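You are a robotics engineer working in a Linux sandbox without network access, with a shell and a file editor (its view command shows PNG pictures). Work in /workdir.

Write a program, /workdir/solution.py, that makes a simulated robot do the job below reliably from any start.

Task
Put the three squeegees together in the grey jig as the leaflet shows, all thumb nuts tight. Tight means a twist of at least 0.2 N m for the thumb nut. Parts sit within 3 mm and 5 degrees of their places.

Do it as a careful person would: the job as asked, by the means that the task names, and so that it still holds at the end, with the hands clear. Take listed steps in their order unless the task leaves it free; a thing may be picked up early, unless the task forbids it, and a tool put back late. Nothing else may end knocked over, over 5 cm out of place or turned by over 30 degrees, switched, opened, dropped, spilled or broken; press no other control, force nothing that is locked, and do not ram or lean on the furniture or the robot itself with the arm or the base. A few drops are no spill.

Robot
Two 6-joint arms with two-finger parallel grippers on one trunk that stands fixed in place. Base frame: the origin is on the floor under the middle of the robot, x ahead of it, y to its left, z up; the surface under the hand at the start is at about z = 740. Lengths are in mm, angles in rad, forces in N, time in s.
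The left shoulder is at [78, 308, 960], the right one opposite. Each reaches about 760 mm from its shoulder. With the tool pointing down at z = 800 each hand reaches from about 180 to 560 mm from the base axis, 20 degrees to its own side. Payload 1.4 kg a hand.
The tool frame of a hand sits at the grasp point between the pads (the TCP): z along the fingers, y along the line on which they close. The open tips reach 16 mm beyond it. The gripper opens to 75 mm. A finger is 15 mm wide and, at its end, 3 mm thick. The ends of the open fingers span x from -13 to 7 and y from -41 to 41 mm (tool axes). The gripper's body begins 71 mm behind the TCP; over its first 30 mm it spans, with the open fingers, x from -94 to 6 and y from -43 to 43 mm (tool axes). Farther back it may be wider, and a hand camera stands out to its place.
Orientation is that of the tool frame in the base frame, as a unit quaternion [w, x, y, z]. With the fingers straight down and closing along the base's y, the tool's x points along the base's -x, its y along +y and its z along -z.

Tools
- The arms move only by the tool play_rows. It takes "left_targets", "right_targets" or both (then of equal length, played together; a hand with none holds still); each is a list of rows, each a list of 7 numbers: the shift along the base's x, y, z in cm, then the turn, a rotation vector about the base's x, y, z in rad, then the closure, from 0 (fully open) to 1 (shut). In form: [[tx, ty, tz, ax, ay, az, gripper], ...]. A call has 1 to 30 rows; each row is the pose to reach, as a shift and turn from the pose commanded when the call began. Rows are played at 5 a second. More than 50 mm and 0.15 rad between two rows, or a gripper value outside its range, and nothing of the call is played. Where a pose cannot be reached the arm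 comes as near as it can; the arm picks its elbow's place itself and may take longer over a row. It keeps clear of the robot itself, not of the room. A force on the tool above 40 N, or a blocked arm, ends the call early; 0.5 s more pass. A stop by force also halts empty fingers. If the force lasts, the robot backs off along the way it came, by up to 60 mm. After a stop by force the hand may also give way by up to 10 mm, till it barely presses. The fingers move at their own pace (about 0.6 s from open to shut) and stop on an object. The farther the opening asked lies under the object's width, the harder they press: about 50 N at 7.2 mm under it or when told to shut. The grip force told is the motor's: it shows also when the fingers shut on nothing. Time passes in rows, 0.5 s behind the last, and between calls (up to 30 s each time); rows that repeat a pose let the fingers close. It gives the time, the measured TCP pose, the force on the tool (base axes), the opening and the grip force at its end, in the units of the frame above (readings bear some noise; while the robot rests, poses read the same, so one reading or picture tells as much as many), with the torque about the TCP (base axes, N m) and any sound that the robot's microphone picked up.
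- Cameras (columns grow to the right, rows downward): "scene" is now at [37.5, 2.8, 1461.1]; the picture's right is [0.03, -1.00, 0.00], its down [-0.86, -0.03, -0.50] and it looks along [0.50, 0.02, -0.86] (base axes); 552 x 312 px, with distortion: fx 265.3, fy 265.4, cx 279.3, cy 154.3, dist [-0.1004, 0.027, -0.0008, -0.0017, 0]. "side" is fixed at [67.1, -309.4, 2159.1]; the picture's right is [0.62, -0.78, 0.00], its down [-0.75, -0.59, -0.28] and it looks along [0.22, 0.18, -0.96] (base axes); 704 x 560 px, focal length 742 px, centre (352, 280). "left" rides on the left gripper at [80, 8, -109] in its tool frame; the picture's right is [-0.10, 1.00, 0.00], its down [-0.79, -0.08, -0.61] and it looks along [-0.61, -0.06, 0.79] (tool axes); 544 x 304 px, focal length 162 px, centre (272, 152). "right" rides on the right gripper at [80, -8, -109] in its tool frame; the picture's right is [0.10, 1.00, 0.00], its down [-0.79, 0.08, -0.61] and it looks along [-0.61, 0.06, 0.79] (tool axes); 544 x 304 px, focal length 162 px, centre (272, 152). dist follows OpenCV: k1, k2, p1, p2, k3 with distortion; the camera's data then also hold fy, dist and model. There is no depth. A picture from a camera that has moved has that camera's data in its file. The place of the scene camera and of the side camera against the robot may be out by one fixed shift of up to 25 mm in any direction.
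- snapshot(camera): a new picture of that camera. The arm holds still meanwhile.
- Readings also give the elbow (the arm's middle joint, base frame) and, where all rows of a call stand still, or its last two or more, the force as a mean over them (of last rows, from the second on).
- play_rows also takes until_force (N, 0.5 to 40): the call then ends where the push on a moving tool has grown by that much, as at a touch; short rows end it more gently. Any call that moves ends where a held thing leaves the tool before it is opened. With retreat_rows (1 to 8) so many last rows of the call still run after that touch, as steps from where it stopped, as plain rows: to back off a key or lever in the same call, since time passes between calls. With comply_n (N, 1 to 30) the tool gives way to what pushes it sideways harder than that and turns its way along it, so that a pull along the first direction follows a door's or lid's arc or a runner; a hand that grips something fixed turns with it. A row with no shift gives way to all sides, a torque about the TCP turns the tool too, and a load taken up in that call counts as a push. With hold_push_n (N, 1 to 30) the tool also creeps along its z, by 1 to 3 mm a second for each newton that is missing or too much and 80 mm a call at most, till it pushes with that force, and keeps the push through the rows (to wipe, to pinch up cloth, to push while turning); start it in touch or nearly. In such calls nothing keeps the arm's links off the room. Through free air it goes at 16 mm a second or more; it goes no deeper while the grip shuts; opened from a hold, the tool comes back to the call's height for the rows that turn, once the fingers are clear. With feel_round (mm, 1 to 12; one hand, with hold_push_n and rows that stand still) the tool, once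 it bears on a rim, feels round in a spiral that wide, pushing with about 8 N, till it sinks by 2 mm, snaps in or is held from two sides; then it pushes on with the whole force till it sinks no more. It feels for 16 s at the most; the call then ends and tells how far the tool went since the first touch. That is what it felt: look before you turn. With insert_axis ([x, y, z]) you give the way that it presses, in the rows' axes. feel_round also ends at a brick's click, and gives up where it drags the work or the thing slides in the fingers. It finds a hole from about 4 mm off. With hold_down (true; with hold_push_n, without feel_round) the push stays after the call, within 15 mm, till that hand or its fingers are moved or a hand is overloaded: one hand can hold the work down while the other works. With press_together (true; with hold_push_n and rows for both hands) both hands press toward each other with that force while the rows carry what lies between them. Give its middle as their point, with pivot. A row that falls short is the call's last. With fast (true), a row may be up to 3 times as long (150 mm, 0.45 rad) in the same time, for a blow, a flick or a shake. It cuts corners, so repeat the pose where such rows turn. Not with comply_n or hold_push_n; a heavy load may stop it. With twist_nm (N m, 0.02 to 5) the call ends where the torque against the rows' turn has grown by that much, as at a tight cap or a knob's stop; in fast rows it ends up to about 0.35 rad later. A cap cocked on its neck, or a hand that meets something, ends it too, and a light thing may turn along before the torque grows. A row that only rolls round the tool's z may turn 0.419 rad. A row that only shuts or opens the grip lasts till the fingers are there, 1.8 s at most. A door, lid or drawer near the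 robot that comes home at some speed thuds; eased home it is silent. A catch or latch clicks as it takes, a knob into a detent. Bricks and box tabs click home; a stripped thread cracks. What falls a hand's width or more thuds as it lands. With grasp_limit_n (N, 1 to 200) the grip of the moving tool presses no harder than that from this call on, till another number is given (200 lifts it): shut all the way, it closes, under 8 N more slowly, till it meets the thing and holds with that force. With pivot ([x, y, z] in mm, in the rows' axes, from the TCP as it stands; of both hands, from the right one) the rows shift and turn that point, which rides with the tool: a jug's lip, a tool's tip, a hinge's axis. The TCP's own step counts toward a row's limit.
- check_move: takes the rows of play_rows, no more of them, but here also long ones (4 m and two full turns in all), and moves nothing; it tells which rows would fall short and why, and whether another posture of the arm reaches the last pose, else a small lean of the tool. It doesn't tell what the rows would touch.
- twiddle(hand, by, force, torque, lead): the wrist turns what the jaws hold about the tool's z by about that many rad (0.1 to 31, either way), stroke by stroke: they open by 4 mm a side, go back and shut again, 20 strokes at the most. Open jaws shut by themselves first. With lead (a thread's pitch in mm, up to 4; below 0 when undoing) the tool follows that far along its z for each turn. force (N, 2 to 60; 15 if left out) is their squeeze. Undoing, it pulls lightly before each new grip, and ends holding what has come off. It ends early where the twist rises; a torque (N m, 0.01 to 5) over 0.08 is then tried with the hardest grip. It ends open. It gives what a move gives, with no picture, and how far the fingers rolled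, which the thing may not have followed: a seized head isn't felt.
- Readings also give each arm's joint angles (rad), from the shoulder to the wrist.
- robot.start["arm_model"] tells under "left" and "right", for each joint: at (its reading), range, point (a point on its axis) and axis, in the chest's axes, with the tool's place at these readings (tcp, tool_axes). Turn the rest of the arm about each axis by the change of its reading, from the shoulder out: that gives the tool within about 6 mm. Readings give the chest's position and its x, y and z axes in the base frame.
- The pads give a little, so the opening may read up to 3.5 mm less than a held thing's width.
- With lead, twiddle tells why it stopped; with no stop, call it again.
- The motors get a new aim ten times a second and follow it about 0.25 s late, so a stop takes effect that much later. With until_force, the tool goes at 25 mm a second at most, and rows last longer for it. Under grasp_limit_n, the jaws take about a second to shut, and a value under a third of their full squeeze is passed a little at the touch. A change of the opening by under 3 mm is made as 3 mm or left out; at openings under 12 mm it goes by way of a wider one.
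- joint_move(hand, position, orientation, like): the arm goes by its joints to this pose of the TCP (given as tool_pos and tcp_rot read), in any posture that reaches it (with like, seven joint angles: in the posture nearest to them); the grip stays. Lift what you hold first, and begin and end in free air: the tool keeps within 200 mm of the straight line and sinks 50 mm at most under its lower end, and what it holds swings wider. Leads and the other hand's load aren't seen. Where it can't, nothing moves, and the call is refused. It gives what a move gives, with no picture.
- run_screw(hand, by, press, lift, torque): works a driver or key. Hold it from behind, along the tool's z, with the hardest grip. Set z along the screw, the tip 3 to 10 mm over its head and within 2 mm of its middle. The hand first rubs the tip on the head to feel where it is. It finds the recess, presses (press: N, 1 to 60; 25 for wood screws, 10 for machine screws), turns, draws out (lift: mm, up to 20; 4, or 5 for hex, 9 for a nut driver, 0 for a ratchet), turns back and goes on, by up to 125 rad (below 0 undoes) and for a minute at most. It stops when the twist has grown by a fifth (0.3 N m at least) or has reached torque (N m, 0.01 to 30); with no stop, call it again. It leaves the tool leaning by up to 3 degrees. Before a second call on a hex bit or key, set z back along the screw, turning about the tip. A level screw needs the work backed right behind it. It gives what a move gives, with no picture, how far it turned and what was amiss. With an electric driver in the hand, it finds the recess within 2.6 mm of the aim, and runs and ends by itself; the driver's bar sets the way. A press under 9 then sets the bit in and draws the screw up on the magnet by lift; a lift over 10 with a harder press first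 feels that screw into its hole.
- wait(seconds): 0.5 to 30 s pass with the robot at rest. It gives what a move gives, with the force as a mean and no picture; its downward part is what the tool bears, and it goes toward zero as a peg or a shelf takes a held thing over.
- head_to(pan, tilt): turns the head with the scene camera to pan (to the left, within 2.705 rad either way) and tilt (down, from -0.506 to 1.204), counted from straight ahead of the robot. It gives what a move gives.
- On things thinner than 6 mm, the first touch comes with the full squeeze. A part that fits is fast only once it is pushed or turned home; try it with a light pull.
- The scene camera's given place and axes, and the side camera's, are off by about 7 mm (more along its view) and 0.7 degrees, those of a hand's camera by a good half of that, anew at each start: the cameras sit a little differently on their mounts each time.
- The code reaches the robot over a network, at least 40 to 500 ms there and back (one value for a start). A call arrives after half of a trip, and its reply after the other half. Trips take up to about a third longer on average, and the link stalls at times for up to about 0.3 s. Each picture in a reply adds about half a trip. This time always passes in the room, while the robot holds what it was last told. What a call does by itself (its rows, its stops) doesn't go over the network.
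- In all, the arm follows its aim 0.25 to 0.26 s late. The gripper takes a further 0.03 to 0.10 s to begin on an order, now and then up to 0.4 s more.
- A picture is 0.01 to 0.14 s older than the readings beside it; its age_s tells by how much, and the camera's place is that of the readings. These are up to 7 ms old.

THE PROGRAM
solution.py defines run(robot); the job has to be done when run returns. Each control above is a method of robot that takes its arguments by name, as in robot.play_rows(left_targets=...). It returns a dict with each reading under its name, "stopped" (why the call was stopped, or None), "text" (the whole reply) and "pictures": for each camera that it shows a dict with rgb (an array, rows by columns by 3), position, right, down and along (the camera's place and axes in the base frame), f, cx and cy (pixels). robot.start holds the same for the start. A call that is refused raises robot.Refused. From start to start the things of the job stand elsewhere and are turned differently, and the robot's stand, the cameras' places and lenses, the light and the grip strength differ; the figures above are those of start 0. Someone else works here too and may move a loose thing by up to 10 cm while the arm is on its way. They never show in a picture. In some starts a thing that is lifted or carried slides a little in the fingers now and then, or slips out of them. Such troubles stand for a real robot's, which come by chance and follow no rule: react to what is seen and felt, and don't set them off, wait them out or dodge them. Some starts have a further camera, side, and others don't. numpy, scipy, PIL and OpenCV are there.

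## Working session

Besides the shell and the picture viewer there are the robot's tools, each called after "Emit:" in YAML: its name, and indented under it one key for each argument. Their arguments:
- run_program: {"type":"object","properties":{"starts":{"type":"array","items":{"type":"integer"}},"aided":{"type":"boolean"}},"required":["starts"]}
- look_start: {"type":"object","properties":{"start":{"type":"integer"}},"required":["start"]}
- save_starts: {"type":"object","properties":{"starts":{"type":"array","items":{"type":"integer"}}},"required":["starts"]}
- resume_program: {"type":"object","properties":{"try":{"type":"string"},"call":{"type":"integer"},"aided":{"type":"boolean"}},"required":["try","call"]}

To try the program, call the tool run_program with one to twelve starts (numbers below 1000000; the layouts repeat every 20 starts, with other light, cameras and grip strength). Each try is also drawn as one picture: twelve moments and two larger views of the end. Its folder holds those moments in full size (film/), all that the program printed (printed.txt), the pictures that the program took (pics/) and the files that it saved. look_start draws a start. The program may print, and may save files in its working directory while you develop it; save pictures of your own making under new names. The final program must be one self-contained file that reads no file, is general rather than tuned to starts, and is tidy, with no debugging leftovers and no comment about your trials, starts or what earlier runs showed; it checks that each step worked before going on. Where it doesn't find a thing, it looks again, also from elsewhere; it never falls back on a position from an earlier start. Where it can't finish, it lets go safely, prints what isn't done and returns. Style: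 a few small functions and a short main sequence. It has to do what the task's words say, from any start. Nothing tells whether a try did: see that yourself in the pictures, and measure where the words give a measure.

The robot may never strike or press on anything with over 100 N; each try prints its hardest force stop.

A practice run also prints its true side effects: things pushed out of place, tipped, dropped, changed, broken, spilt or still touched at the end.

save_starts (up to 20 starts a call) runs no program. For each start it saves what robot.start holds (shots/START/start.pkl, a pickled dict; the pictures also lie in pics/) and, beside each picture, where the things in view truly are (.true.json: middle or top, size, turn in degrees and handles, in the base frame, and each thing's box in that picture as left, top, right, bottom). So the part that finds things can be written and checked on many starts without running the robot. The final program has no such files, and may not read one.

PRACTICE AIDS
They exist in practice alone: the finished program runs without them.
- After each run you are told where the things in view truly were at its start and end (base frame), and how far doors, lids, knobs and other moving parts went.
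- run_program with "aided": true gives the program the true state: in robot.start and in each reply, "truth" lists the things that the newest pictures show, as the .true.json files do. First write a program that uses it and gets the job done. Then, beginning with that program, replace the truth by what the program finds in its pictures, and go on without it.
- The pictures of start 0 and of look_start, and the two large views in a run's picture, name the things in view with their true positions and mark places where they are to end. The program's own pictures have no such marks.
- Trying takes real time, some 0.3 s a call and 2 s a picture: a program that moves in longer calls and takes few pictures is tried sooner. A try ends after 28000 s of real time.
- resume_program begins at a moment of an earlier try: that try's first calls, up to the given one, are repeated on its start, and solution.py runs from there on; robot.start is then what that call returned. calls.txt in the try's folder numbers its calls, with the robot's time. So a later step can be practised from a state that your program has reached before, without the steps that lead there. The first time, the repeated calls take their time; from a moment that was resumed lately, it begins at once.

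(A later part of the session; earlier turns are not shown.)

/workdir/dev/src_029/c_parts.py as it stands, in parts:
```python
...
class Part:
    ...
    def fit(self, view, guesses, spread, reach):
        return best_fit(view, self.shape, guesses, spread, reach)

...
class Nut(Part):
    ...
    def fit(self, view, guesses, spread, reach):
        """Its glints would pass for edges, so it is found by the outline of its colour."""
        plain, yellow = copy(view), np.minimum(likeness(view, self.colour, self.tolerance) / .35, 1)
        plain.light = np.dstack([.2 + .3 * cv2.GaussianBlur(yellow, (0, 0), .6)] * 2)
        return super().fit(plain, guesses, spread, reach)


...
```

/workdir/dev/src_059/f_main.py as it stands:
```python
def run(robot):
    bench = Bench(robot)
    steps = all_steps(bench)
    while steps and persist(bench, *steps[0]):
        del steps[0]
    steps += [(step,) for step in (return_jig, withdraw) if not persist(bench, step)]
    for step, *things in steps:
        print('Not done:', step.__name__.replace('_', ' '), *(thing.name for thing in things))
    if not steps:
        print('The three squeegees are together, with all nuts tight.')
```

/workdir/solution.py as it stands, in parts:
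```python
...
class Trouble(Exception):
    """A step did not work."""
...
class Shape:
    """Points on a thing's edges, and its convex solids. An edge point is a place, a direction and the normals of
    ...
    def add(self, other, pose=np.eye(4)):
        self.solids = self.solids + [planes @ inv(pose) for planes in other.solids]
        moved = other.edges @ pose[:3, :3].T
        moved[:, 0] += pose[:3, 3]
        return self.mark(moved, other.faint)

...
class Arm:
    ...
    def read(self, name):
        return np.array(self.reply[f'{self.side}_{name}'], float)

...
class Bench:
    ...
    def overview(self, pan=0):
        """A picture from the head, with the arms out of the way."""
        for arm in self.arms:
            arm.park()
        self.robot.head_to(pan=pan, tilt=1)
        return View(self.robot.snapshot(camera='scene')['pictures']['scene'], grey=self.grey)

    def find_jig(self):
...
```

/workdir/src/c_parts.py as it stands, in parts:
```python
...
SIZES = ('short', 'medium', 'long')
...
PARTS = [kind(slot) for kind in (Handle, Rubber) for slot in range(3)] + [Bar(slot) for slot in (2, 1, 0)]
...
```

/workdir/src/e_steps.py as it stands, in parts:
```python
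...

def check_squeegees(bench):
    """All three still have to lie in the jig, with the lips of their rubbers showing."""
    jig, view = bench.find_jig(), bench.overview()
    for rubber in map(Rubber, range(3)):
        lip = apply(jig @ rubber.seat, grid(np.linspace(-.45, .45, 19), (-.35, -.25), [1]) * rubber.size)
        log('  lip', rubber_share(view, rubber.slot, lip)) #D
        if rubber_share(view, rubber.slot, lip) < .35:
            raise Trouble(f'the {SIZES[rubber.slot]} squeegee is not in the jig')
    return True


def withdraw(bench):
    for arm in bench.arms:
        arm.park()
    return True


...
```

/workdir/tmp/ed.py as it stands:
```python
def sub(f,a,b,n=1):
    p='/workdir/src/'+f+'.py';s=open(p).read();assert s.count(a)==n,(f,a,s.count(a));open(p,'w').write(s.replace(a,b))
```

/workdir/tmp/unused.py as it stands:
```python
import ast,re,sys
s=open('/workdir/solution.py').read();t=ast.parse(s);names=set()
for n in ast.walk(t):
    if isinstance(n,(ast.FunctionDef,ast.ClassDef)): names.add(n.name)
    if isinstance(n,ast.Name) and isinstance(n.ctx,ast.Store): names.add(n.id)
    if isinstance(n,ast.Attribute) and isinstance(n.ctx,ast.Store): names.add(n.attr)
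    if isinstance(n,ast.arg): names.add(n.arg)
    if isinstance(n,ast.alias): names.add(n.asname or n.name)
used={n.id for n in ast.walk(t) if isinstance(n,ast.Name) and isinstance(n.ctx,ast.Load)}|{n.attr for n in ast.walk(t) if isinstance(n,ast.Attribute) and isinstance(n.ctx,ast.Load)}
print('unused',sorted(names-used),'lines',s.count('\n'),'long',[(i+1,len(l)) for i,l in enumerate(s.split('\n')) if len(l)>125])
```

```bash
cd /workdir && cp dev/src_059/c_parts.py src/c_parts.py && cd tmp && python - <<'EOF'
from ed import sub
s=open('../src/e_steps.py').read()
old=s[s.index('def check_squeegees'):s.index('def withdraw')]
sub('e_steps',old,'''def check_squeegees(bench):
    """At the end all three have to show in the jig."""
    jig, view = bench.find_jig(), bench.overview()
    for slot, size in enumerate(SIZES):
        squeegee = Shape()
        for part in PARTS:
            if part.slot == slot:
                squeegee.add(part.shape, part.seat)
        if fit(view, squeegee, jig, (1, 1, 1, .001, .001, .01), 2).share < .45:
            raise Trouble(f'the {size} squeegee does not show in the jig')
    return True


''')
sub('f_main','(return_jig, withdraw)','(return_jig, withdraw, check_squeegees)')
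EOF
cd .. && ./build.sh && diff solution.py runs/059_start1007/solution.py; python tmp/unused.py 2>/dev/null | tail -5; awk 'length>125' solution.py | wc -l
```

```text
names ok
1154c1154
<         outside, yaws = (12.5, [(1 - side) * np.pi / 2]) if bench.fitted else (4.5, [0, np.pi])
---
>         outside, yaws = (10.3, [(1 - side) * np.pi / 2]) if bench.fitted else (4.5, [0, np.pi])
1159,1161c1159
<     for force in (5, 12, 25, 200):                              # slowly, as a finger may brush the squeegee beside it
<         plan.arm.go(opening=0, rest=3, grasp_limit_n=force)
<     check_grip(plan.arm, jig.name, plan.width)
---
>     grasp(plan.arm, jig.name, plan.width)
1334,1346d1331
< def check_squeegees(bench):
<     """At the end all three have to show in the jig."""
<     jig, view = bench.find_jig(), bench.overview()
<     for slot, size in enumerate(SIZES):
<         squeegee = Shape()
<         for part in PARTS:
<             if part.slot == slot:
<                 squeegee.add(part.shape, part.seat)
<         if fit(view, squeegee, jig, (1, 1, 1, .001, .001, .01), 2).share < .45:
<             raise Trouble(f'the {size} squeegee does not show in the jig')
<     return True
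< 
< 
1389c1374
<     steps += [(step,) for step in (return_jig, withdraw, check_squeegees) if not persist(bench, step)]
---
>     steps += [(step,) for step in (return_jig, withdraw) if not persist(bench, step)]
unused ['_', 'run'] lines 1393 long []
0
```

Emit:
run_program:
  starts: [1012,1013,1014,1015,1016,1017,1018,1019,1025,1027,1030,1031]

```text
start 1012: the program ran to its end; ended at 2414 s after 1215 calls; force stops 0; side effects: none; picture: runs/066_start1012/film.png
truly, at the start (base frame, mm): squeegee jig middle [450.0, 100.0, 752.0], turned -90.0 degrees; long squeegee handle middle [578.0, 464.0, 766.0], turned -92.0 degrees; orange squeegee rubber middle [598.0, -226.0, 760.0], turned -91.0 degrees; long clamp bar middle [395.0, -223.0, 759.0], turned -91.0 degrees; medium squeegee handle middle [498.0, 395.0, 766.0], turned -90.0 degrees; green squeegee rubber middle [530.0, -225.0, 760.0], turned -91.0 degrees; medium clamp bar middle [345.0, -222.0, 759.0], turned -91.0 degrees; short squeegee handle middle [411.0, 395.0, 766.0], turned -90.0 degrees; blue squeegee rubber middle [462.0, -224.0, 760.0], turned -91.0 degrees; short clamp bar middle [295.0, -221.0, 759.0], turned -91.0 degrees; thumb nut middle [356.0, 506.0, 757.0], turned 118.0 degrees; thumb nut middle [260.0, 303.0, 753.0], turned 87.0 degrees; thumb nut middle [344.0, 365.0, 757.0], turned 27.0 degrees; thumb nut middle [287.0, 349.0, 757.0], turned -62.0 degrees; thumb nut middle [481.0, 513.0, 757.0], turned -71.0 degrees; thumb nut middle [571.0, 250.0, 753.0], turned 1.0 degrees
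truly, at the end (base frame, mm): squeegee jig middle [422.0, 98.0, 752.0], turned -91.0 degrees; long squeegee handle middle [521.0, 97.0, 773.0], turned -91.0 degrees; orange squeegee rubber middle [497.0, 97.0, 768.0], turned -91.0 degrees; long clamp bar middle [507.0, 97.0, 774.0], turned -91.0 degrees; medium squeegee handle middle [426.0, 98.0, 773.0], turned -91.0 degrees; green squeegee rubber middle [403.0, 99.0, 768.0], turned -91.0 degrees; medium clamp bar middle [412.0, 99.0, 774.0], turned -91.0 degrees; short squeegee handle middle [331.0, 99.0, 773.0], turned -91.0 degrees; blue squeegee rubber middle [308.0, 99.0, 768.0], turned -91.0 degrees; short clamp bar middle [317.0, 98.0, 774.0], turned -91.0 degrees; thumb nut middle [316.0, 69.0, 785.0], turned -1.0 degrees; thumb nut middle [411.0, 48.0, 785.0], turned -84.0 degrees; thumb nut middle [507.0, 167.0, 785.0], turned -18.0 degrees; thumb nut middle [412.0, 148.0, 785.0], turned -129.0 degrees; thumb nut middle [317.0, 129.0, 785.0], turned -82.0 degrees; thumb nut middle [505.0, 27.0, 785.0], turned -160.0 degrees
The three squeegees are together, with all nuts tight.

start 1013: the program ran to its end; ended at 2259 s after 1268 calls; force stops 0; side effects: none; picture: runs/066_start1013/film.png
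truly, at the start (base frame, mm): squeegee jig middle [500.0, 0.0, 752.0], turned -90.0 degrees; long squeegee handle middle [630.0, 311.0, 766.0], turned -86.0 degrees; orange squeegee rubber middle [637.0, -319.0, 760.0], turned -93.0 degrees; long clamp bar middle [434.0, -308.0, 759.0], turned -93.0 degrees; medium squeegee handle middle [543.0, 305.0, 766.0], turned -86.0 degrees; green squeegee rubber middle [569.0, -315.0, 760.0], turned -93.0 degrees; medium clamp bar middle [384.0, -306.0, 759.0], turned -93.0 degrees; short squeegee handle middle [445.0, 335.0, 766.0], turned 171.0 degrees; blue squeegee rubber middle [501.0, -312.0, 760.0], turned -93.0 degrees; short clamp bar middle [334.0, -303.0, 759.0], turned -93.0 degrees; thumb nut middle [447.0, 444.0, 753.0], turned 4.0 degrees; thumb nut middle [454.0, 263.0, 757.0], turned -2.0 degrees; thumb nut middle [378.0, 401.0, 757.0], turned 109.0 degrees; thumb nut middle [434.0, 206.0, 757.0], turned -89.0 degrees; thumb nut middle [558.0, 187.0, 757.0], turned -62.0 degrees; thumb nut middle [360.0, 183.0, 757.0], turned 103.0 degrees
truly, at the end (base frame, mm): squeegee jig middle [469.0, 9.0, 752.0], turned -83.0 degrees; long squeegee handle middle [567.0, 21.0, 773.0], turned -83.0 degrees; orange squeegee rubber middle [544.0, 18.0, 768.0], turned -83.0 degrees; long clamp bar middle [553.0, 19.0, 774.0], turned -83.0 degrees; medium squeegee handle middle [473.0, 9.0, 773.0], turned -83.0 degrees; green squeegee rubber middle [450.0, 6.0, 768.0], turned -83.0 degrees; medium clamp bar middle [459.0, 7.0, 774.0], turned -83.0 degrees; short squeegee handle middle [379.0, -2.0, 773.0], turned -84.0 degrees; blue squeegee rubber middle [356.0, -5.0, 768.0], turned -84.0 degrees; short clamp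 bar middle [364.0, -4.0, 774.0], turned -84.0 degrees; thumb nut middle [367.0, -33.0, 785.0], turned -51.0 degrees; thumb nut middle [464.0, -42.0, 785.0], turned -25.0 degrees; thumb nut middle [361.0, 27.0, 785.0], turned 33.0 degrees; thumb nut middle [544.0, 89.0, 785.0], turned -84.0 degrees; thumb nut middle [561.0, -50.0, 785.0], turned -102.0 degrees; thumb nut middle [452.0, 57.0, 785.0], turned 83.0 degrees
The three squeegees are together, with all nuts tight.

start 1014: the program ran to its end; ended at 2934 s after 1305 calls; force stops 0; side effects: none; picture: runs/066_start1014/film.png
truly, at the start (base frame, mm): squeegee jig middle [500.0, 0.0, 752.0], turned -90.0 degrees; long squeegee handle middle [629.0, 294.0, 766.0], turned -90.0 degrees; orange squeegee rubber middle [641.0, -311.0, 760.0], turned -85.0 degrees; long clamp bar middle [438.0, -328.0, 759.0], turned -85.0 degrees; medium squeegee handle middle [542.0, 294.0, 766.0], turned -90.0 degrees; green squeegee rubber middle [573.0, -316.0, 760.0], turned -85.0 degrees; medium clamp bar middle [389.0, -332.0, 759.0], turned -85.0 degrees; short squeegee handle middle [455.0, 295.0, 766.0], turned -90.0 degrees; blue squeegee rubber middle [505.0, -322.0, 760.0], turned -85.0 degrees; short clamp bar middle [339.0, -337.0, 759.0], turned -85.0 degrees; thumb nut middle [306.0, 280.0, 753.0], turned 90.0 degrees; thumb nut middle [484.0, 184.0, 757.0], turned 116.0 degrees; thumb nut middle [528.0, 406.0, 757.0], turned -26.0 degrees; thumb nut middle [432.0, 412.0, 757.0], turned -46.0 degrees; thumb nut middle [398.0, 284.0, 757.0], turned -170.0 degrees; thumb nut middle [309.0, 212.0, 750.0], turned 0.0 degrees
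truly, at the end (base frame, mm): squeegee jig middle [473.0, 5.0, 752.0], turned -89.0 degrees; long squeegee handle middle [573.0, 7.0, 773.0], turned -89.0 degrees; orange squeegee rubber middle [549.0, 7.0, 768.0], turned -89.0 degrees; long clamp bar middle [558.0, 7.0, 774.0], turned 91.0 degrees; medium squeegee handle middle [478.0, 6.0, 773.0], turned -89.0 degrees; green squeegee rubber middle [454.0, 6.0, 768.0], turned -89.0 degrees; medium clamp bar middle [462.0, 6.0, 774.0], turned 91.0 degrees; short squeegee handle middle [383.0, 4.0, 773.0], turned -90.0 degrees; blue squeegee rubber middle [360.0, 4.0, 768.0], turned -90.0 degrees; short clamp bar middle [368.0, 4.0, 774.0], turned 90.0 degrees; thumb nut middle [558.0, -63.0, 785.0], turned -52.0 degrees; thumb nut middle [557.0, 77.0, 785.0], turned 52.0 degrees; thumb nut middle [462.0, 55.0, 785.0], turned -31.0 degrees; thumb nut middle [368.0, -26.0, 785.0], turned -135.0 degrees; thumb nut middle [463.0, -45.0, 785.0], turned 161.0 degrees; thumb nut middle [368.0, 34.0, 785.0], turned -49.0 degrees
The three squeegees are together, with all nuts tight.

start 1015: the program ran to its end; ended at 2385 s after 1279 calls; force stops 0; side effects: none; picture: runs/066_start1015/film.png
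truly, at the start (base frame, mm): squeegee jig middle [500.0, 0.0, 752.0], turned -90.0 degrees; long squeegee handle middle [636.0, 373.0, 766.0], turned -103.0 degrees; orange squeegee rubber middle [629.0, -309.0, 760.0], turned -91.0 degrees; long clamp bar middle [426.0, -307.0, 759.0], turned -91.0 degrees; medium squeegee handle middle [534.0, 291.0, 766.0], turned -94.0 degrees; green squeegee rubber middle [561.0, -308.0, 760.0], turned -91.0 degrees; medium clamp bar middle [376.0, -306.0, 759.0], turned -91.0 degrees; short squeegee handle middle [447.0, 297.0, 766.0], turned -94.0 degrees; blue squeegee rubber middle [493.0, -307.0, 760.0], turned -91.0 degrees; short clamp bar middle [326.0, -306.0, 759.0], turned -91.0 degrees; thumb nut middle [446.0, 377.0, 757.0], turned -164.0 degrees; thumb nut middle [346.0, 416.0, 757.0], turned -84.0 degrees; thumb nut middle [312.0, 214.0, 757.0], turned 20.0 degrees; thumb nut middle [645.0, 180.0, 757.0], turned 141.0 degrees; thumb nut middle [379.0, 168.0, 752.0], turned -33.0 degrees; thumb nut middle [595.0, 148.0, 753.0], turned -5.0 degrees
truly, at the end (base frame, mm): squeegee jig middle [467.0, 6.0, 752.0], turned -87.0 degrees; long squeegee handle middle [566.0, 10.0, 773.0], turned -87.0 degrees; orange squeegee rubber middle [541.0, 9.0, 768.0], turned -87.0 degrees; long clamp bar middle [551.0, 10.0, 774.0], turned 93.0 degrees; medium squeegee handle middle [471.0, 6.0, 773.0], turned -87.0 degrees; green squeegee rubber middle [447.0, 5.0, 768.0], turned -87.0 degrees; medium clamp bar middle [456.0, 5.0, 774.0], turned 93.0 degrees; short squeegee handle middle [376.0, 2.0, 773.0], turned -88.0 degrees; blue squeegee rubber middle [352.0, 1.0, 768.0], turned -88.0 degrees; short clamp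 bar middle [361.0, 1.0, 774.0], turned 92.0 degrees; thumb nut middle [548.0, 79.0, 785.0], turned 151.0 degrees; thumb nut middle [363.0, -29.0, 785.0], turned -170.0 degrees; thumb nut middle [360.0, 31.0, 785.0], turned -19.0 degrees; thumb nut middle [454.0, 56.0, 785.0], turned 120.0 degrees; thumb nut middle [458.0, -44.0, 785.0], turned -101.0 degrees; thumb nut middle [554.0, -60.0, 785.0], turned -116.0 degrees
The three squeegees are together, with all nuts tight.

start 1016: the program ran to its end; ended at 2448 s after 1277 calls; force stops 0; side effects: none; picture: runs/066_start1016/film.png
truly, at the start (base frame, mm): squeegee jig middle [500.0, -50.0, 752.0], turned -90.0 degrees; long squeegee handle middle [632.0, 258.0, 766.0], turned -90.0 degrees; orange squeegee rubber middle [638.0, -353.0, 760.0], turned -90.0 degrees; long clamp bar middle [435.0, -352.0, 759.0], turned -90.0 degrees; medium squeegee handle middle [548.0, 359.0, 766.0], turned 86.0 degrees; green squeegee rubber middle [570.0, -353.0, 760.0], turned -90.0 degrees; medium clamp bar middle [385.0, -352.0, 759.0], turned -90.0 degrees; short squeegee handle middle [458.0, 259.0, 766.0], turned -90.0 degrees; blue squeegee rubber middle [502.0, -352.0, 760.0], turned -90.0 degrees; short clamp bar middle [335.0, -351.0, 759.0], turned -90.0 degrees; thumb nut middle [439.0, 383.0, 757.0], turned 177.0 degrees; thumb nut middle [311.0, 335.0, 750.0], turned 136.0 degrees; thumb nut middle [414.0, 142.0, 757.0], turned 73.0 degrees; thumb nut middle [365.0, 289.0, 757.0], turned 125.0 degrees; thumb nut middle [491.0, 152.0, 757.0], turned 40.0 degrees; thumb nut middle [388.0, 236.0, 757.0], turned 172.0 degrees
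truly, at the end (base frame, mm): squeegee jig middle [468.0, -57.0, 752.0], turned -93.0 degrees; long squeegee handle middle [568.0, -61.0, 773.0], turned -93.0 degrees; orange squeegee rubber middle [544.0, -60.0, 768.0], turned -93.0 degrees; long clamp bar middle [553.0, -60.0, 774.0], turned 87.0 degrees; medium squeegee handle middle [473.0, -57.0, 773.0], turned -93.0 degrees; green squeegee rubber middle [449.0, -56.0, 768.0], turned -93.0 degrees; medium clamp bar middle [458.0, -55.0, 774.0], turned 87.0 degrees; short squeegee handle middle [378.0, -52.0, 773.0], turned -93.0 degrees; blue squeegee rubber middle [354.0, -50.0, 768.0], turned -93.0 degrees; short clamp bar middle [364.0, -51.0, 774.0], turned 87.0 degrees; thumb nut middle [361.0, -81.0, 785.0], turned 64.0 degrees; thumb nut middle [364.0, -21.0, 785.0], turned 48.0 degrees; thumb nut middle [460.0, -6.0, 785.0], turned 24.0 degrees; thumb nut middle [455.0, -106.0, 785.0], turned -42.0 degrees; thumb nut middle [549.0, -130.0, 785.0], turned -13.0 degrees; thumb nut middle [556.0, 9.0, 785.0], turned 64.0 degrees
The three squeegees are together, with all nuts tight.

start 1017: the program ran to its end; ended at 2583 s after 1444 calls; force stops 0; side effects: none; picture: runs/066_start1017/film.png
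truly, at the start (base frame, mm): squeegee jig middle [500.0, 0.0, 752.0], turned -90.0 degrees; long squeegee handle middle [665.0, 333.0, 766.0], turned 127.0 degrees; orange squeegee rubber middle [651.0, -297.0, 760.0], turned -88.0 degrees; long clamp bar middle [448.0, -303.0, 759.0], turned -88.0 degrees; medium squeegee handle middle [536.0, 290.0, 766.0], turned -89.0 degrees; green squeegee rubber middle [583.0, -299.0, 760.0], turned -88.0 degrees; medium clamp bar middle [398.0, -305.0, 759.0], turned -88.0 degrees; short squeegee handle middle [449.0, 289.0, 766.0], turned -89.0 degrees; blue squeegee rubber middle [515.0, -301.0, 760.0], turned -88.0 degrees; short clamp bar middle [348.0, -307.0, 759.0], turned -88.0 degrees; thumb nut middle [382.0, 302.0, 757.0], turned 94.0 degrees; thumb nut middle [325.0, 260.0, 757.0], turned 50.0 degrees; thumb nut middle [365.0, 425.0, 753.0], turned 4.0 degrees; thumb nut middle [380.0, 212.0, 757.0], turned 171.0 degrees; thumb nut middle [476.0, 170.0, 757.0], turned -73.0 degrees; thumb nut middle [337.0, 163.0, 757.0], turned 86.0 degrees
truly, at the end (base frame, mm): squeegee jig middle [477.0, 8.0, 752.0], turned -88.0 degrees; long squeegee handle middle [576.0, 12.0, 773.0], turned -88.0 degrees; orange squeegee rubber middle [552.0, 11.0, 768.0], turned -88.0 degrees; long clamp bar middle [562.0, 11.0, 774.0], turned -88.0 degrees; medium squeegee handle middle [482.0, 8.0, 773.0], turned -88.0 degrees; green squeegee rubber middle [459.0, 6.0, 768.0], turned -88.0 degrees; medium clamp bar middle [467.0, 6.0, 774.0], turned 92.0 degrees; short squeegee handle middle [387.0, 4.0, 773.0], turned -88.0 degrees; blue squeegee rubber middle [363.0, 2.0, 768.0], turned -87.0 degrees; short clamp bar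 middle [372.0, 3.0, 774.0], turned 92.0 degrees; thumb nut middle [559.0, 82.0, 785.0], turned 10.0 degrees; thumb nut middle [465.0, 57.0, 785.0], turned 25.0 degrees; thumb nut middle [564.0, -58.0, 785.0], turned -177.0 degrees; thumb nut middle [469.0, -43.0, 785.0], turned 86.0 degrees; thumb nut middle [373.0, -26.0, 785.0], turned -119.0 degrees; thumb nut middle [371.0, 34.0, 785.0], turned 43.0 degrees
The three squeegees are together, with all nuts tight.

start 1018: the program ran to its end; ended at 2275 s after 1180 calls; force stops 0; side effects: none; picture: runs/066_start1018/film.png
truly, at the start (base frame, mm): squeegee jig middle [450.0, -50.0, 752.0], turned -90.0 degrees; long squeegee handle middle [639.0, 297.0, 763.0], turned 93.0 degrees; orange squeegee rubber middle [584.0, -338.0, 760.0], turned -93.0 degrees; long clamp bar middle [382.0, -327.0, 759.0], turned -93.0 degrees; medium squeegee handle middle [498.0, 245.0, 766.0], turned -90.0 degrees; green squeegee rubber middle [516.0, -334.0, 760.0], turned -93.0 degrees; medium clamp bar middle [332.0, -324.0, 759.0], turned -93.0 degrees; short squeegee handle middle [411.0, 245.0, 766.0], turned -90.0 degrees; blue squeegee rubber middle [448.0, -331.0, 760.0], turned -93.0 degrees; short clamp bar middle [282.0, -322.0, 759.0], turned -93.0 degrees; thumb nut middle [477.0, 356.0, 757.0], turned -171.0 degrees; thumb nut middle [430.0, 328.0, 757.0], turned 71.0 degrees; thumb nut middle [266.0, 202.0, 752.0], turned 149.0 degrees; thumb nut middle [376.0, 361.0, 757.0], turned -8.0 degrees; thumb nut middle [297.0, 315.0, 757.0], turned -172.0 degrees; thumb nut middle [314.0, 390.0, 753.0], turned 180.0 degrees
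truly, at the end (base frame, mm): squeegee jig middle [420.0, -51.0, 752.0], turned -90.0 degrees; long squeegee handle middle [520.0, -50.0, 773.0], turned -90.0 degrees; orange squeegee rubber middle [497.0, -49.0, 768.0], turned -90.0 degrees; long clamp bar middle [506.0, -49.0, 774.0], turned 90.0 degrees; medium squeegee handle middle [425.0, -50.0, 773.0], turned -90.0 degrees; green squeegee rubber middle [402.0, -51.0, 768.0], turned -90.0 degrees; medium clamp bar middle [410.0, -51.0, 774.0], turned 90.0 degrees; short squeegee handle middle [330.0, -51.0, 773.0], turned -90.0 degrees; blue squeegee rubber middle [307.0, -51.0, 768.0], turned -91.0 degrees; short clamp bar middle [315.0, -51.0, 774.0], turned 89.0 degrees; thumb nut middle [411.0, 0.0, 785.0], turned 129.0 degrees; thumb nut middle [410.0, -100.0, 785.0], turned 4.0 degrees; thumb nut middle [505.0, -120.0, 785.0], turned -75.0 degrees; thumb nut middle [315.0, -80.0, 785.0], turned -117.0 degrees; thumb nut middle [316.0, -20.0, 785.0], turned 127.0 degrees; thumb nut middle [505.0, 20.0, 785.0], turned 30.0 degrees
The three squeegees are together, with all nuts tight.

start 1019: the program ran to its end; ended at 2336 s after 1171 calls; force stops 0; side effects: none; picture: runs/066_start1019/film.png
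truly, at the start (base frame, mm): squeegee jig middle [450.0, -50.0, 752.0], turned -90.0 degrees; long squeegee handle middle [578.0, 252.0, 766.0], turned -87.0 degrees; orange squeegee rubber middle [596.0, -339.0, 760.0], turned -87.0 degrees; long clamp bar middle [393.0, -350.0, 759.0], turned -87.0 degrees; medium squeegee handle middle [492.0, 248.0, 766.0], turned -87.0 degrees; green squeegee rubber middle [528.0, -343.0, 760.0], turned -87.0 degrees; medium clamp bar middle [343.0, -353.0, 759.0], turned -87.0 degrees; short squeegee handle middle [405.0, 244.0, 766.0], turned -87.0 degrees; blue squeegee rubber middle [460.0, -346.0, 760.0], turned -87.0 degrees; short clamp bar middle [293.0, -355.0, 759.0], turned -87.0 degrees; thumb nut middle [405.0, 384.0, 748.0], turned 94.0 degrees; thumb nut middle [473.0, 356.0, 757.0], turned -19.0 degrees; thumb nut middle [278.0, 127.0, 757.0], turned 11.0 degrees; thumb nut middle [417.0, 134.0, 757.0], turned 164.0 degrees; thumb nut middle [488.0, 143.0, 757.0], turned 14.0 degrees; thumb nut middle [247.0, 230.0, 753.0], turned 96.0 degrees
truly, at the end (base frame, mm): squeegee jig middle [422.0, -52.0, 752.0], turned -91.0 degrees; long squeegee handle middle [522.0, -53.0, 773.0], turned -91.0 degrees; orange squeegee rubber middle [498.0, -54.0, 768.0], turned -91.0 degrees; long clamp bar middle [507.0, -54.0, 774.0], turned 89.0 degrees; medium squeegee handle middle [427.0, -52.0, 773.0], turned -91.0 degrees; green squeegee rubber middle [403.0, -51.0, 768.0], turned -91.0 degrees; medium clamp bar middle [412.0, -52.0, 774.0], turned 90.0 degrees; short squeegee handle middle [332.0, -51.0, 773.0], turned -91.0 degrees; blue squeegee rubber middle [308.0, -50.0, 768.0], turned -91.0 degrees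; short clamp bar middle [317.0, -51.0, 774.0], turned 89.0 degrees; thumb nut middle [316.0, -80.0, 785.0], turned 5.0 degrees; thumb nut middle [413.0, -1.0, 785.0], turned -106.0 degrees; thumb nut middle [317.0, -20.0, 785.0], turned -17.0 degrees; thumb nut middle [411.0, -101.0, 785.0], turned -145.0 degrees; thumb nut middle [508.0, 17.0, 785.0], turned 46.0 degrees; thumb nut middle [506.0, -123.0, 785.0], turned 112.0 degrees
The three squeegees are together, with all nuts tight.

start 1025: the program ran to its end; ended at 2502 s after 1341 calls; force stops 0; side effects: none; picture: runs/066_start1025/film.png
truly, at the start (base frame, mm): squeegee jig middle [456.0, 110.0, 752.0], turned 92.0 degrees; long squeegee handle middle [638.0, 404.0, 766.0], turned -89.0 degrees; orange squeegee rubber middle [630.0, -183.0, 760.0], turned -90.0 degrees; long clamp bar middle [427.0, -184.0, 759.0], turned -90.0 degrees; medium squeegee handle middle [551.0, 402.0, 766.0], turned -89.0 degrees; green squeegee rubber middle [562.0, -183.0, 760.0], turned -90.0 degrees; medium clamp bar middle [377.0, -184.0, 759.0], turned -90.0 degrees; short squeegee handle middle [414.0, 418.0, 766.0], turned 89.0 degrees; blue squeegee rubber middle [494.0, -184.0, 760.0], turned -90.0 degrees; short clamp bar middle [327.0, -184.0, 759.0], turned -90.0 degrees; thumb nut middle [486.0, 308.0, 757.0], turned 151.0 degrees; thumb nut middle [567.0, 520.0, 757.0], turned -57.0 degrees; thumb nut middle [349.0, 358.0, 757.0], turned 26.0 degrees; thumb nut middle [342.0, 512.0, 757.0], turned -114.0 degrees; thumb nut middle [328.0, 458.0, 757.0], turned 17.0 degrees; thumb nut middle [444.0, 539.0, 753.0], turned 179.0 degrees
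truly, at the end (base frame, mm): squeegee jig middle [426.0, 119.0, 752.0], turned 100.0 degrees; long squeegee handle middle [327.0, 102.0, 773.0], turned 100.0 degrees; orange squeegee rubber middle [351.0, 106.0, 768.0], turned 100.0 degrees; long clamp bar middle [342.0, 104.0, 774.0], turned -80.0 degrees; medium squeegee handle middle [421.0, 118.0, 773.0], turned 100.0 degrees; green squeegee rubber middle [444.0, 122.0, 768.0], turned 100.0 degrees; medium clamp bar middle [435.0, 121.0, 774.0], turned -80.0 degrees; short squeegee handle middle [514.0, 134.0, 773.0], turned 100.0 degrees; blue squeegee rubber middle [539.0, 137.0, 768.0], turned 100.0 degrees; short clamp bar middle [530.0, 136.0, 774.0], turned -80.0 degrees; thumb nut middle [330.0, 173.0, 785.0], turned 111.0 degrees; thumb nut middle [354.0, 35.0, 785.0], turned -154.0 degrees; thumb nut middle [427.0, 170.0, 785.0], turned -35.0 degrees; thumb nut middle [534.0, 107.0, 785.0], turned 154.0 degrees; thumb nut middle [524.0, 166.0, 785.0], turned -57.0 degrees; thumb nut middle [444.0, 71.0, 785.0], turned 63.0 degrees
The three squeegees are together, with all nuts tight.

start 1027: the program ran to its end; ended at 2219 s after 1217 calls; force stops 0; side effects: none; picture: runs/066_start1027/film.png
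truly, at the start (base frame, mm): squeegee jig middle [500.0, 0.0, 752.0], turned -90.0 degrees; long squeegee handle middle [631.0, 351.0, 766.0], turned 88.0 degrees; orange squeegee rubber middle [638.0, -290.0, 760.0], turned -86.0 degrees; long clamp bar middle [435.0, -304.0, 759.0], turned -86.0 degrees; medium squeegee handle middle [603.0, 191.0, 766.0], turned -170.0 degrees; green squeegee rubber middle [570.0, -294.0, 760.0], turned -86.0 degrees; medium clamp bar middle [386.0, -308.0, 759.0], turned -86.0 degrees; short squeegee handle middle [461.0, 295.0, 766.0], turned -90.0 degrees; blue squeegee rubber middle [502.0, -299.0, 760.0], turned -86.0 degrees; short clamp bar middle [336.0, -311.0, 759.0], turned -86.0 degrees; thumb nut middle [561.0, 354.0, 757.0], turned 31.0 degrees; thumb nut middle [465.0, 406.0, 757.0], turned -1.0 degrees; thumb nut middle [332.0, 432.0, 749.0], turned 65.0 degrees; thumb nut middle [487.0, 183.0, 757.0], turned 25.0 degrees; thumb nut middle [437.0, 200.0, 757.0], turned 15.0 degrees; thumb nut middle [373.0, 261.0, 757.0], turned 58.0 degrees
truly, at the end (base frame, mm): squeegee jig middle [471.0, -5.0, 752.0], turned -91.0 degrees; long squeegee handle middle [571.0, -8.0, 773.0], turned -92.0 degrees; orange squeegee rubber middle [548.0, -8.0, 768.0], turned -92.0 degrees; long clamp bar middle [557.0, -7.0, 774.0], turned 88.0 degrees; medium squeegee handle middle [476.0, -5.0, 773.0], turned -92.0 degrees; green squeegee rubber middle [453.0, -5.0, 768.0], turned -92.0 degrees; medium clamp bar middle [462.0, -5.0, 774.0], turned -92.0 degrees; short squeegee handle middle [381.0, -3.0, 773.0], turned -92.0 degrees; blue squeegee rubber middle [358.0, -3.0, 768.0], turned -92.0 degrees; short clamp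 bar middle [367.0, -3.0, 774.0], turned 88.0 degrees; thumb nut middle [554.0, -77.0, 785.0], turned -54.0 degrees; thumb nut middle [558.0, 63.0, 785.0], turned -28.0 degrees; thumb nut middle [367.0, 27.0, 785.0], turned -79.0 degrees; thumb nut middle [463.0, 45.0, 785.0], turned -23.0 degrees; thumb nut middle [460.0, -55.0, 785.0], turned 3.0 degrees; thumb nut middle [365.0, -33.0, 785.0], turned -11.0 degrees
The three squeegees are together, with all nuts tight.

start 1030: the program ran to its end; ended at 2547 s after 1274 calls; force stops 0; side effects: none; picture: runs/066_start1030/film.png
truly, at the start (base frame, mm): squeegee jig middle [500.0, 50.0, 752.0], turned -90.0 degrees; long squeegee handle middle [634.0, 415.0, 766.0], turned -87.0 degrees; orange squeegee rubber middle [655.0, -234.0, 760.0], turned -90.0 degrees; long clamp bar middle [452.0, -232.0, 759.0], turned -90.0 degrees; medium squeegee handle middle [547.0, 410.0, 766.0], turned -87.0 degrees; green squeegee rubber middle [587.0, -233.0, 760.0], turned -90.0 degrees; medium clamp bar middle [402.0, -232.0, 759.0], turned -90.0 degrees; short squeegee handle middle [460.0, 405.0, 766.0], turned -87.0 degrees; blue squeegee rubber middle [519.0, -233.0, 760.0], turned -90.0 degrees; short clamp bar middle [352.0, -232.0, 759.0], turned -90.0 degrees; thumb nut middle [484.0, 225.0, 748.0], turned -67.0 degrees; thumb nut middle [458.0, 294.0, 757.0], turned -64.0 degrees; thumb nut middle [386.0, 340.0, 757.0], turned 44.0 degrees; thumb nut middle [322.0, 289.0, 752.0], turned 133.0 degrees; thumb nut middle [585.0, 305.0, 757.0], turned -86.0 degrees; thumb nut middle [331.0, 452.0, 757.0], turned -123.0 degrees
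truly, at the end (base frame, mm): squeegee jig middle [467.0, 56.0, 752.0], turned -88.0 degrees; long squeegee handle middle [567.0, 60.0, 773.0], turned -88.0 degrees; orange squeegee rubber middle [542.0, 58.0, 768.0], turned -87.0 degrees; long clamp bar middle [552.0, 58.0, 774.0], turned -87.0 degrees; medium squeegee handle middle [472.0, 57.0, 773.0], turned -88.0 degrees; green squeegee rubber middle [448.0, 55.0, 768.0], turned -88.0 degrees; medium clamp bar middle [457.0, 56.0, 774.0], turned -87.0 degrees; short squeegee handle middle [377.0, 52.0, 773.0], turned -88.0 degrees; blue squeegee rubber middle [354.0, 52.0, 768.0], turned -88.0 degrees; short clamp bar middle [363.0, 51.0, 774.0], turned -88.0 degrees; thumb nut middle [361.0, 82.0, 785.0], turned -109.0 degrees; thumb nut middle [459.0, 6.0, 785.0], turned -131.0 degrees; thumb nut middle [363.0, 22.0, 785.0], turned -20.0 degrees; thumb nut middle [549.0, 129.0, 785.0], turned 128.0 degrees; thumb nut middle [554.0, -11.0, 785.0], turned -127.0 degrees; thumb nut middle [455.0, 106.0, 785.0], turned 176.0 degrees
The three squeegees are together, with all nuts tight.

start 1031: the program ran to its end; ended at 2516 s after 1268 calls; force stops 0; side effects: none; picture: runs/066_start1031/film.png
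truly, at the start (base frame, mm): squeegee jig middle [500.0, 100.0, 752.0], turned -90.0 degrees; long squeegee handle middle [671.0, 477.0, 766.0], turned 100.0 degrees; orange squeegee rubber middle [639.0, -196.0, 760.0], turned -90.0 degrees; long clamp bar middle [436.0, -195.0, 759.0], turned -90.0 degrees; medium squeegee handle middle [539.0, 405.0, 766.0], turned -92.0 degrees; green squeegee rubber middle [571.0, -196.0, 760.0], turned -90.0 degrees; medium clamp bar middle [386.0, -194.0, 759.0], turned -90.0 degrees; short squeegee handle middle [367.0, 392.0, 766.0], turned -106.0 degrees; blue squeegee rubber middle [503.0, -195.0, 760.0], turned -90.0 degrees; short clamp bar middle [336.0, -194.0, 759.0], turned -90.0 degrees; thumb nut middle [448.0, 260.0, 748.0], turned 17.0 degrees; thumb nut middle [371.0, 520.0, 757.0], turned 94.0 degrees; thumb nut middle [512.0, 267.0, 753.0], turned 177.0 degrees; thumb nut middle [438.0, 518.0, 757.0], turned -96.0 degrees; thumb nut middle [331.0, 289.0, 757.0], turned 62.0 degrees; thumb nut middle [607.0, 319.0, 757.0], turned -91.0 degrees
truly, at the end (base frame, mm): squeegee jig middle [474.0, 104.0, 752.0], turned -90.0 degrees; long squeegee handle middle [573.0, 104.0, 773.0], turned -90.0 degrees; orange squeegee rubber middle [550.0, 104.0, 768.0], turned -90.0 degrees; long clamp bar middle [559.0, 104.0, 774.0], turned -91.0 degrees; medium squeegee handle middle [478.0, 104.0, 773.0], turned -90.0 degrees; green squeegee rubber middle [455.0, 104.0, 768.0], turned -90.0 degrees; medium clamp bar middle [464.0, 104.0, 774.0], turned -90.0 degrees; short squeegee handle middle [384.0, 105.0, 773.0], turned -91.0 degrees; blue squeegee rubber middle [361.0, 104.0, 768.0], turned -91.0 degrees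; short clamp bar middle [369.0, 104.0, 774.0], turned -91.0 degrees; thumb nut middle [368.0, 75.0, 785.0], turned -53.0 degrees; thumb nut middle [464.0, 154.0, 785.0], turned 7.0 degrees; thumb nut middle [559.0, 174.0, 785.0], turned -117.0 degrees; thumb nut middle [463.0, 54.0, 785.0], turned 177.0 degrees; thumb nut middle [369.0, 135.0, 785.0], turned 20.0 degrees; thumb nut middle [558.0, 34.0, 785.0], turned -161.0 degrees
The three squeegees are together, with all nuts tight.
```

```bash
cd /workdir && cmp solution.py runs/066_start1031/solution.py && echo "same file as run 066" && grep -nE "#D|pickle|[^_]open\(|EXTRA|truth|[^.]log\(" solution.py; python tmp/unused.py | tail -1; cat runs/066_*/printed.txt | sort | uniq -c
```

```text
same file as run 066
636:    """A part of one of the squeegees. Of each kind, colour and tolerance hold log(red / green), log(blue / green) and
637:    log(green) against the jig's grey; the fingers take its width at the neck, and reach depth past that; twins are the
unused ['_', 'run'] lines 1393 long []
     12 The three squeegees are together, with all nuts tight.
```

View /workdir/runs/066_start1027/film.png

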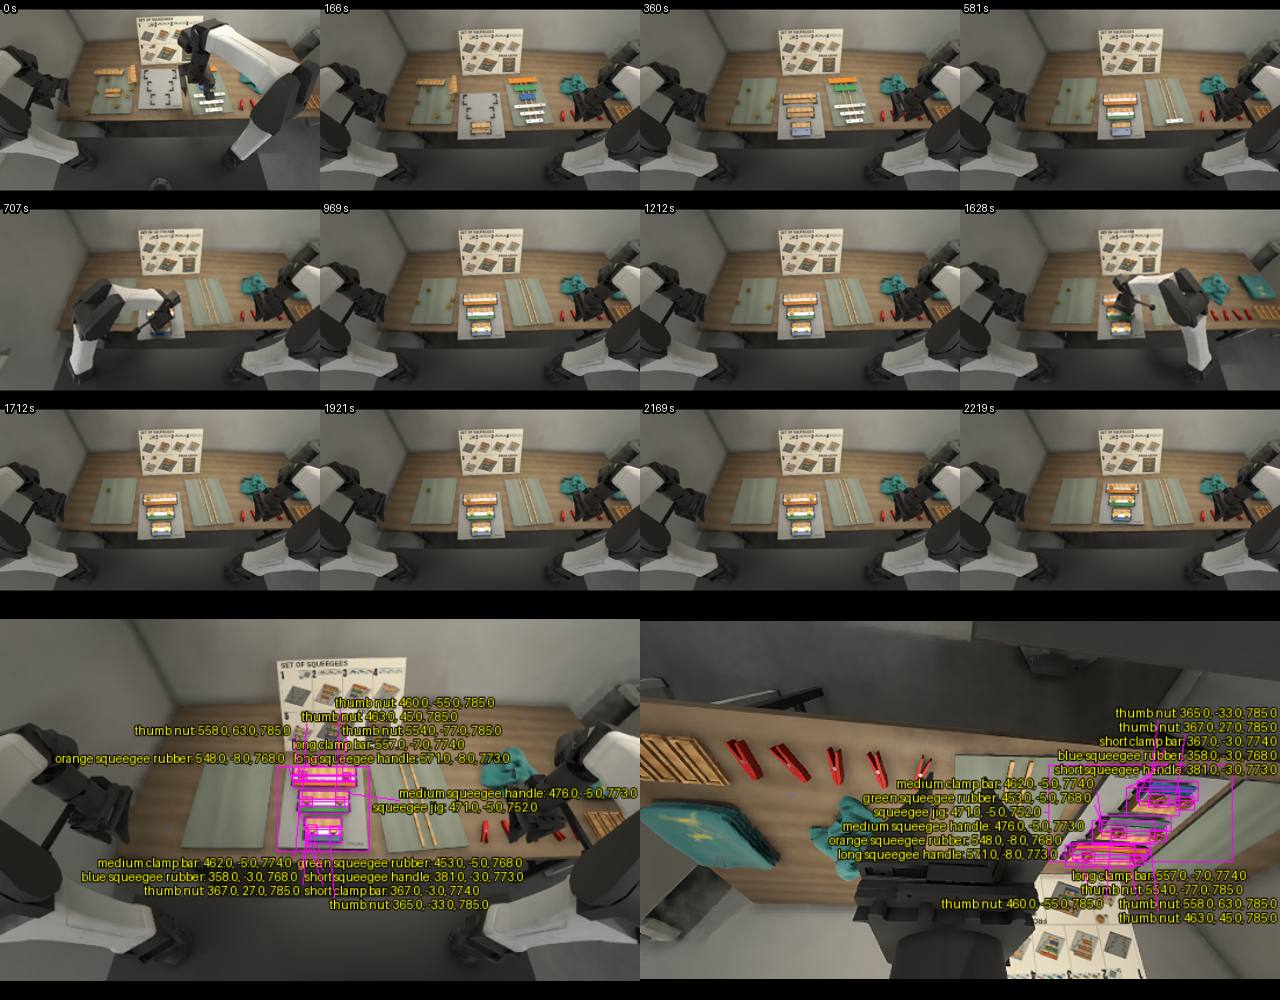

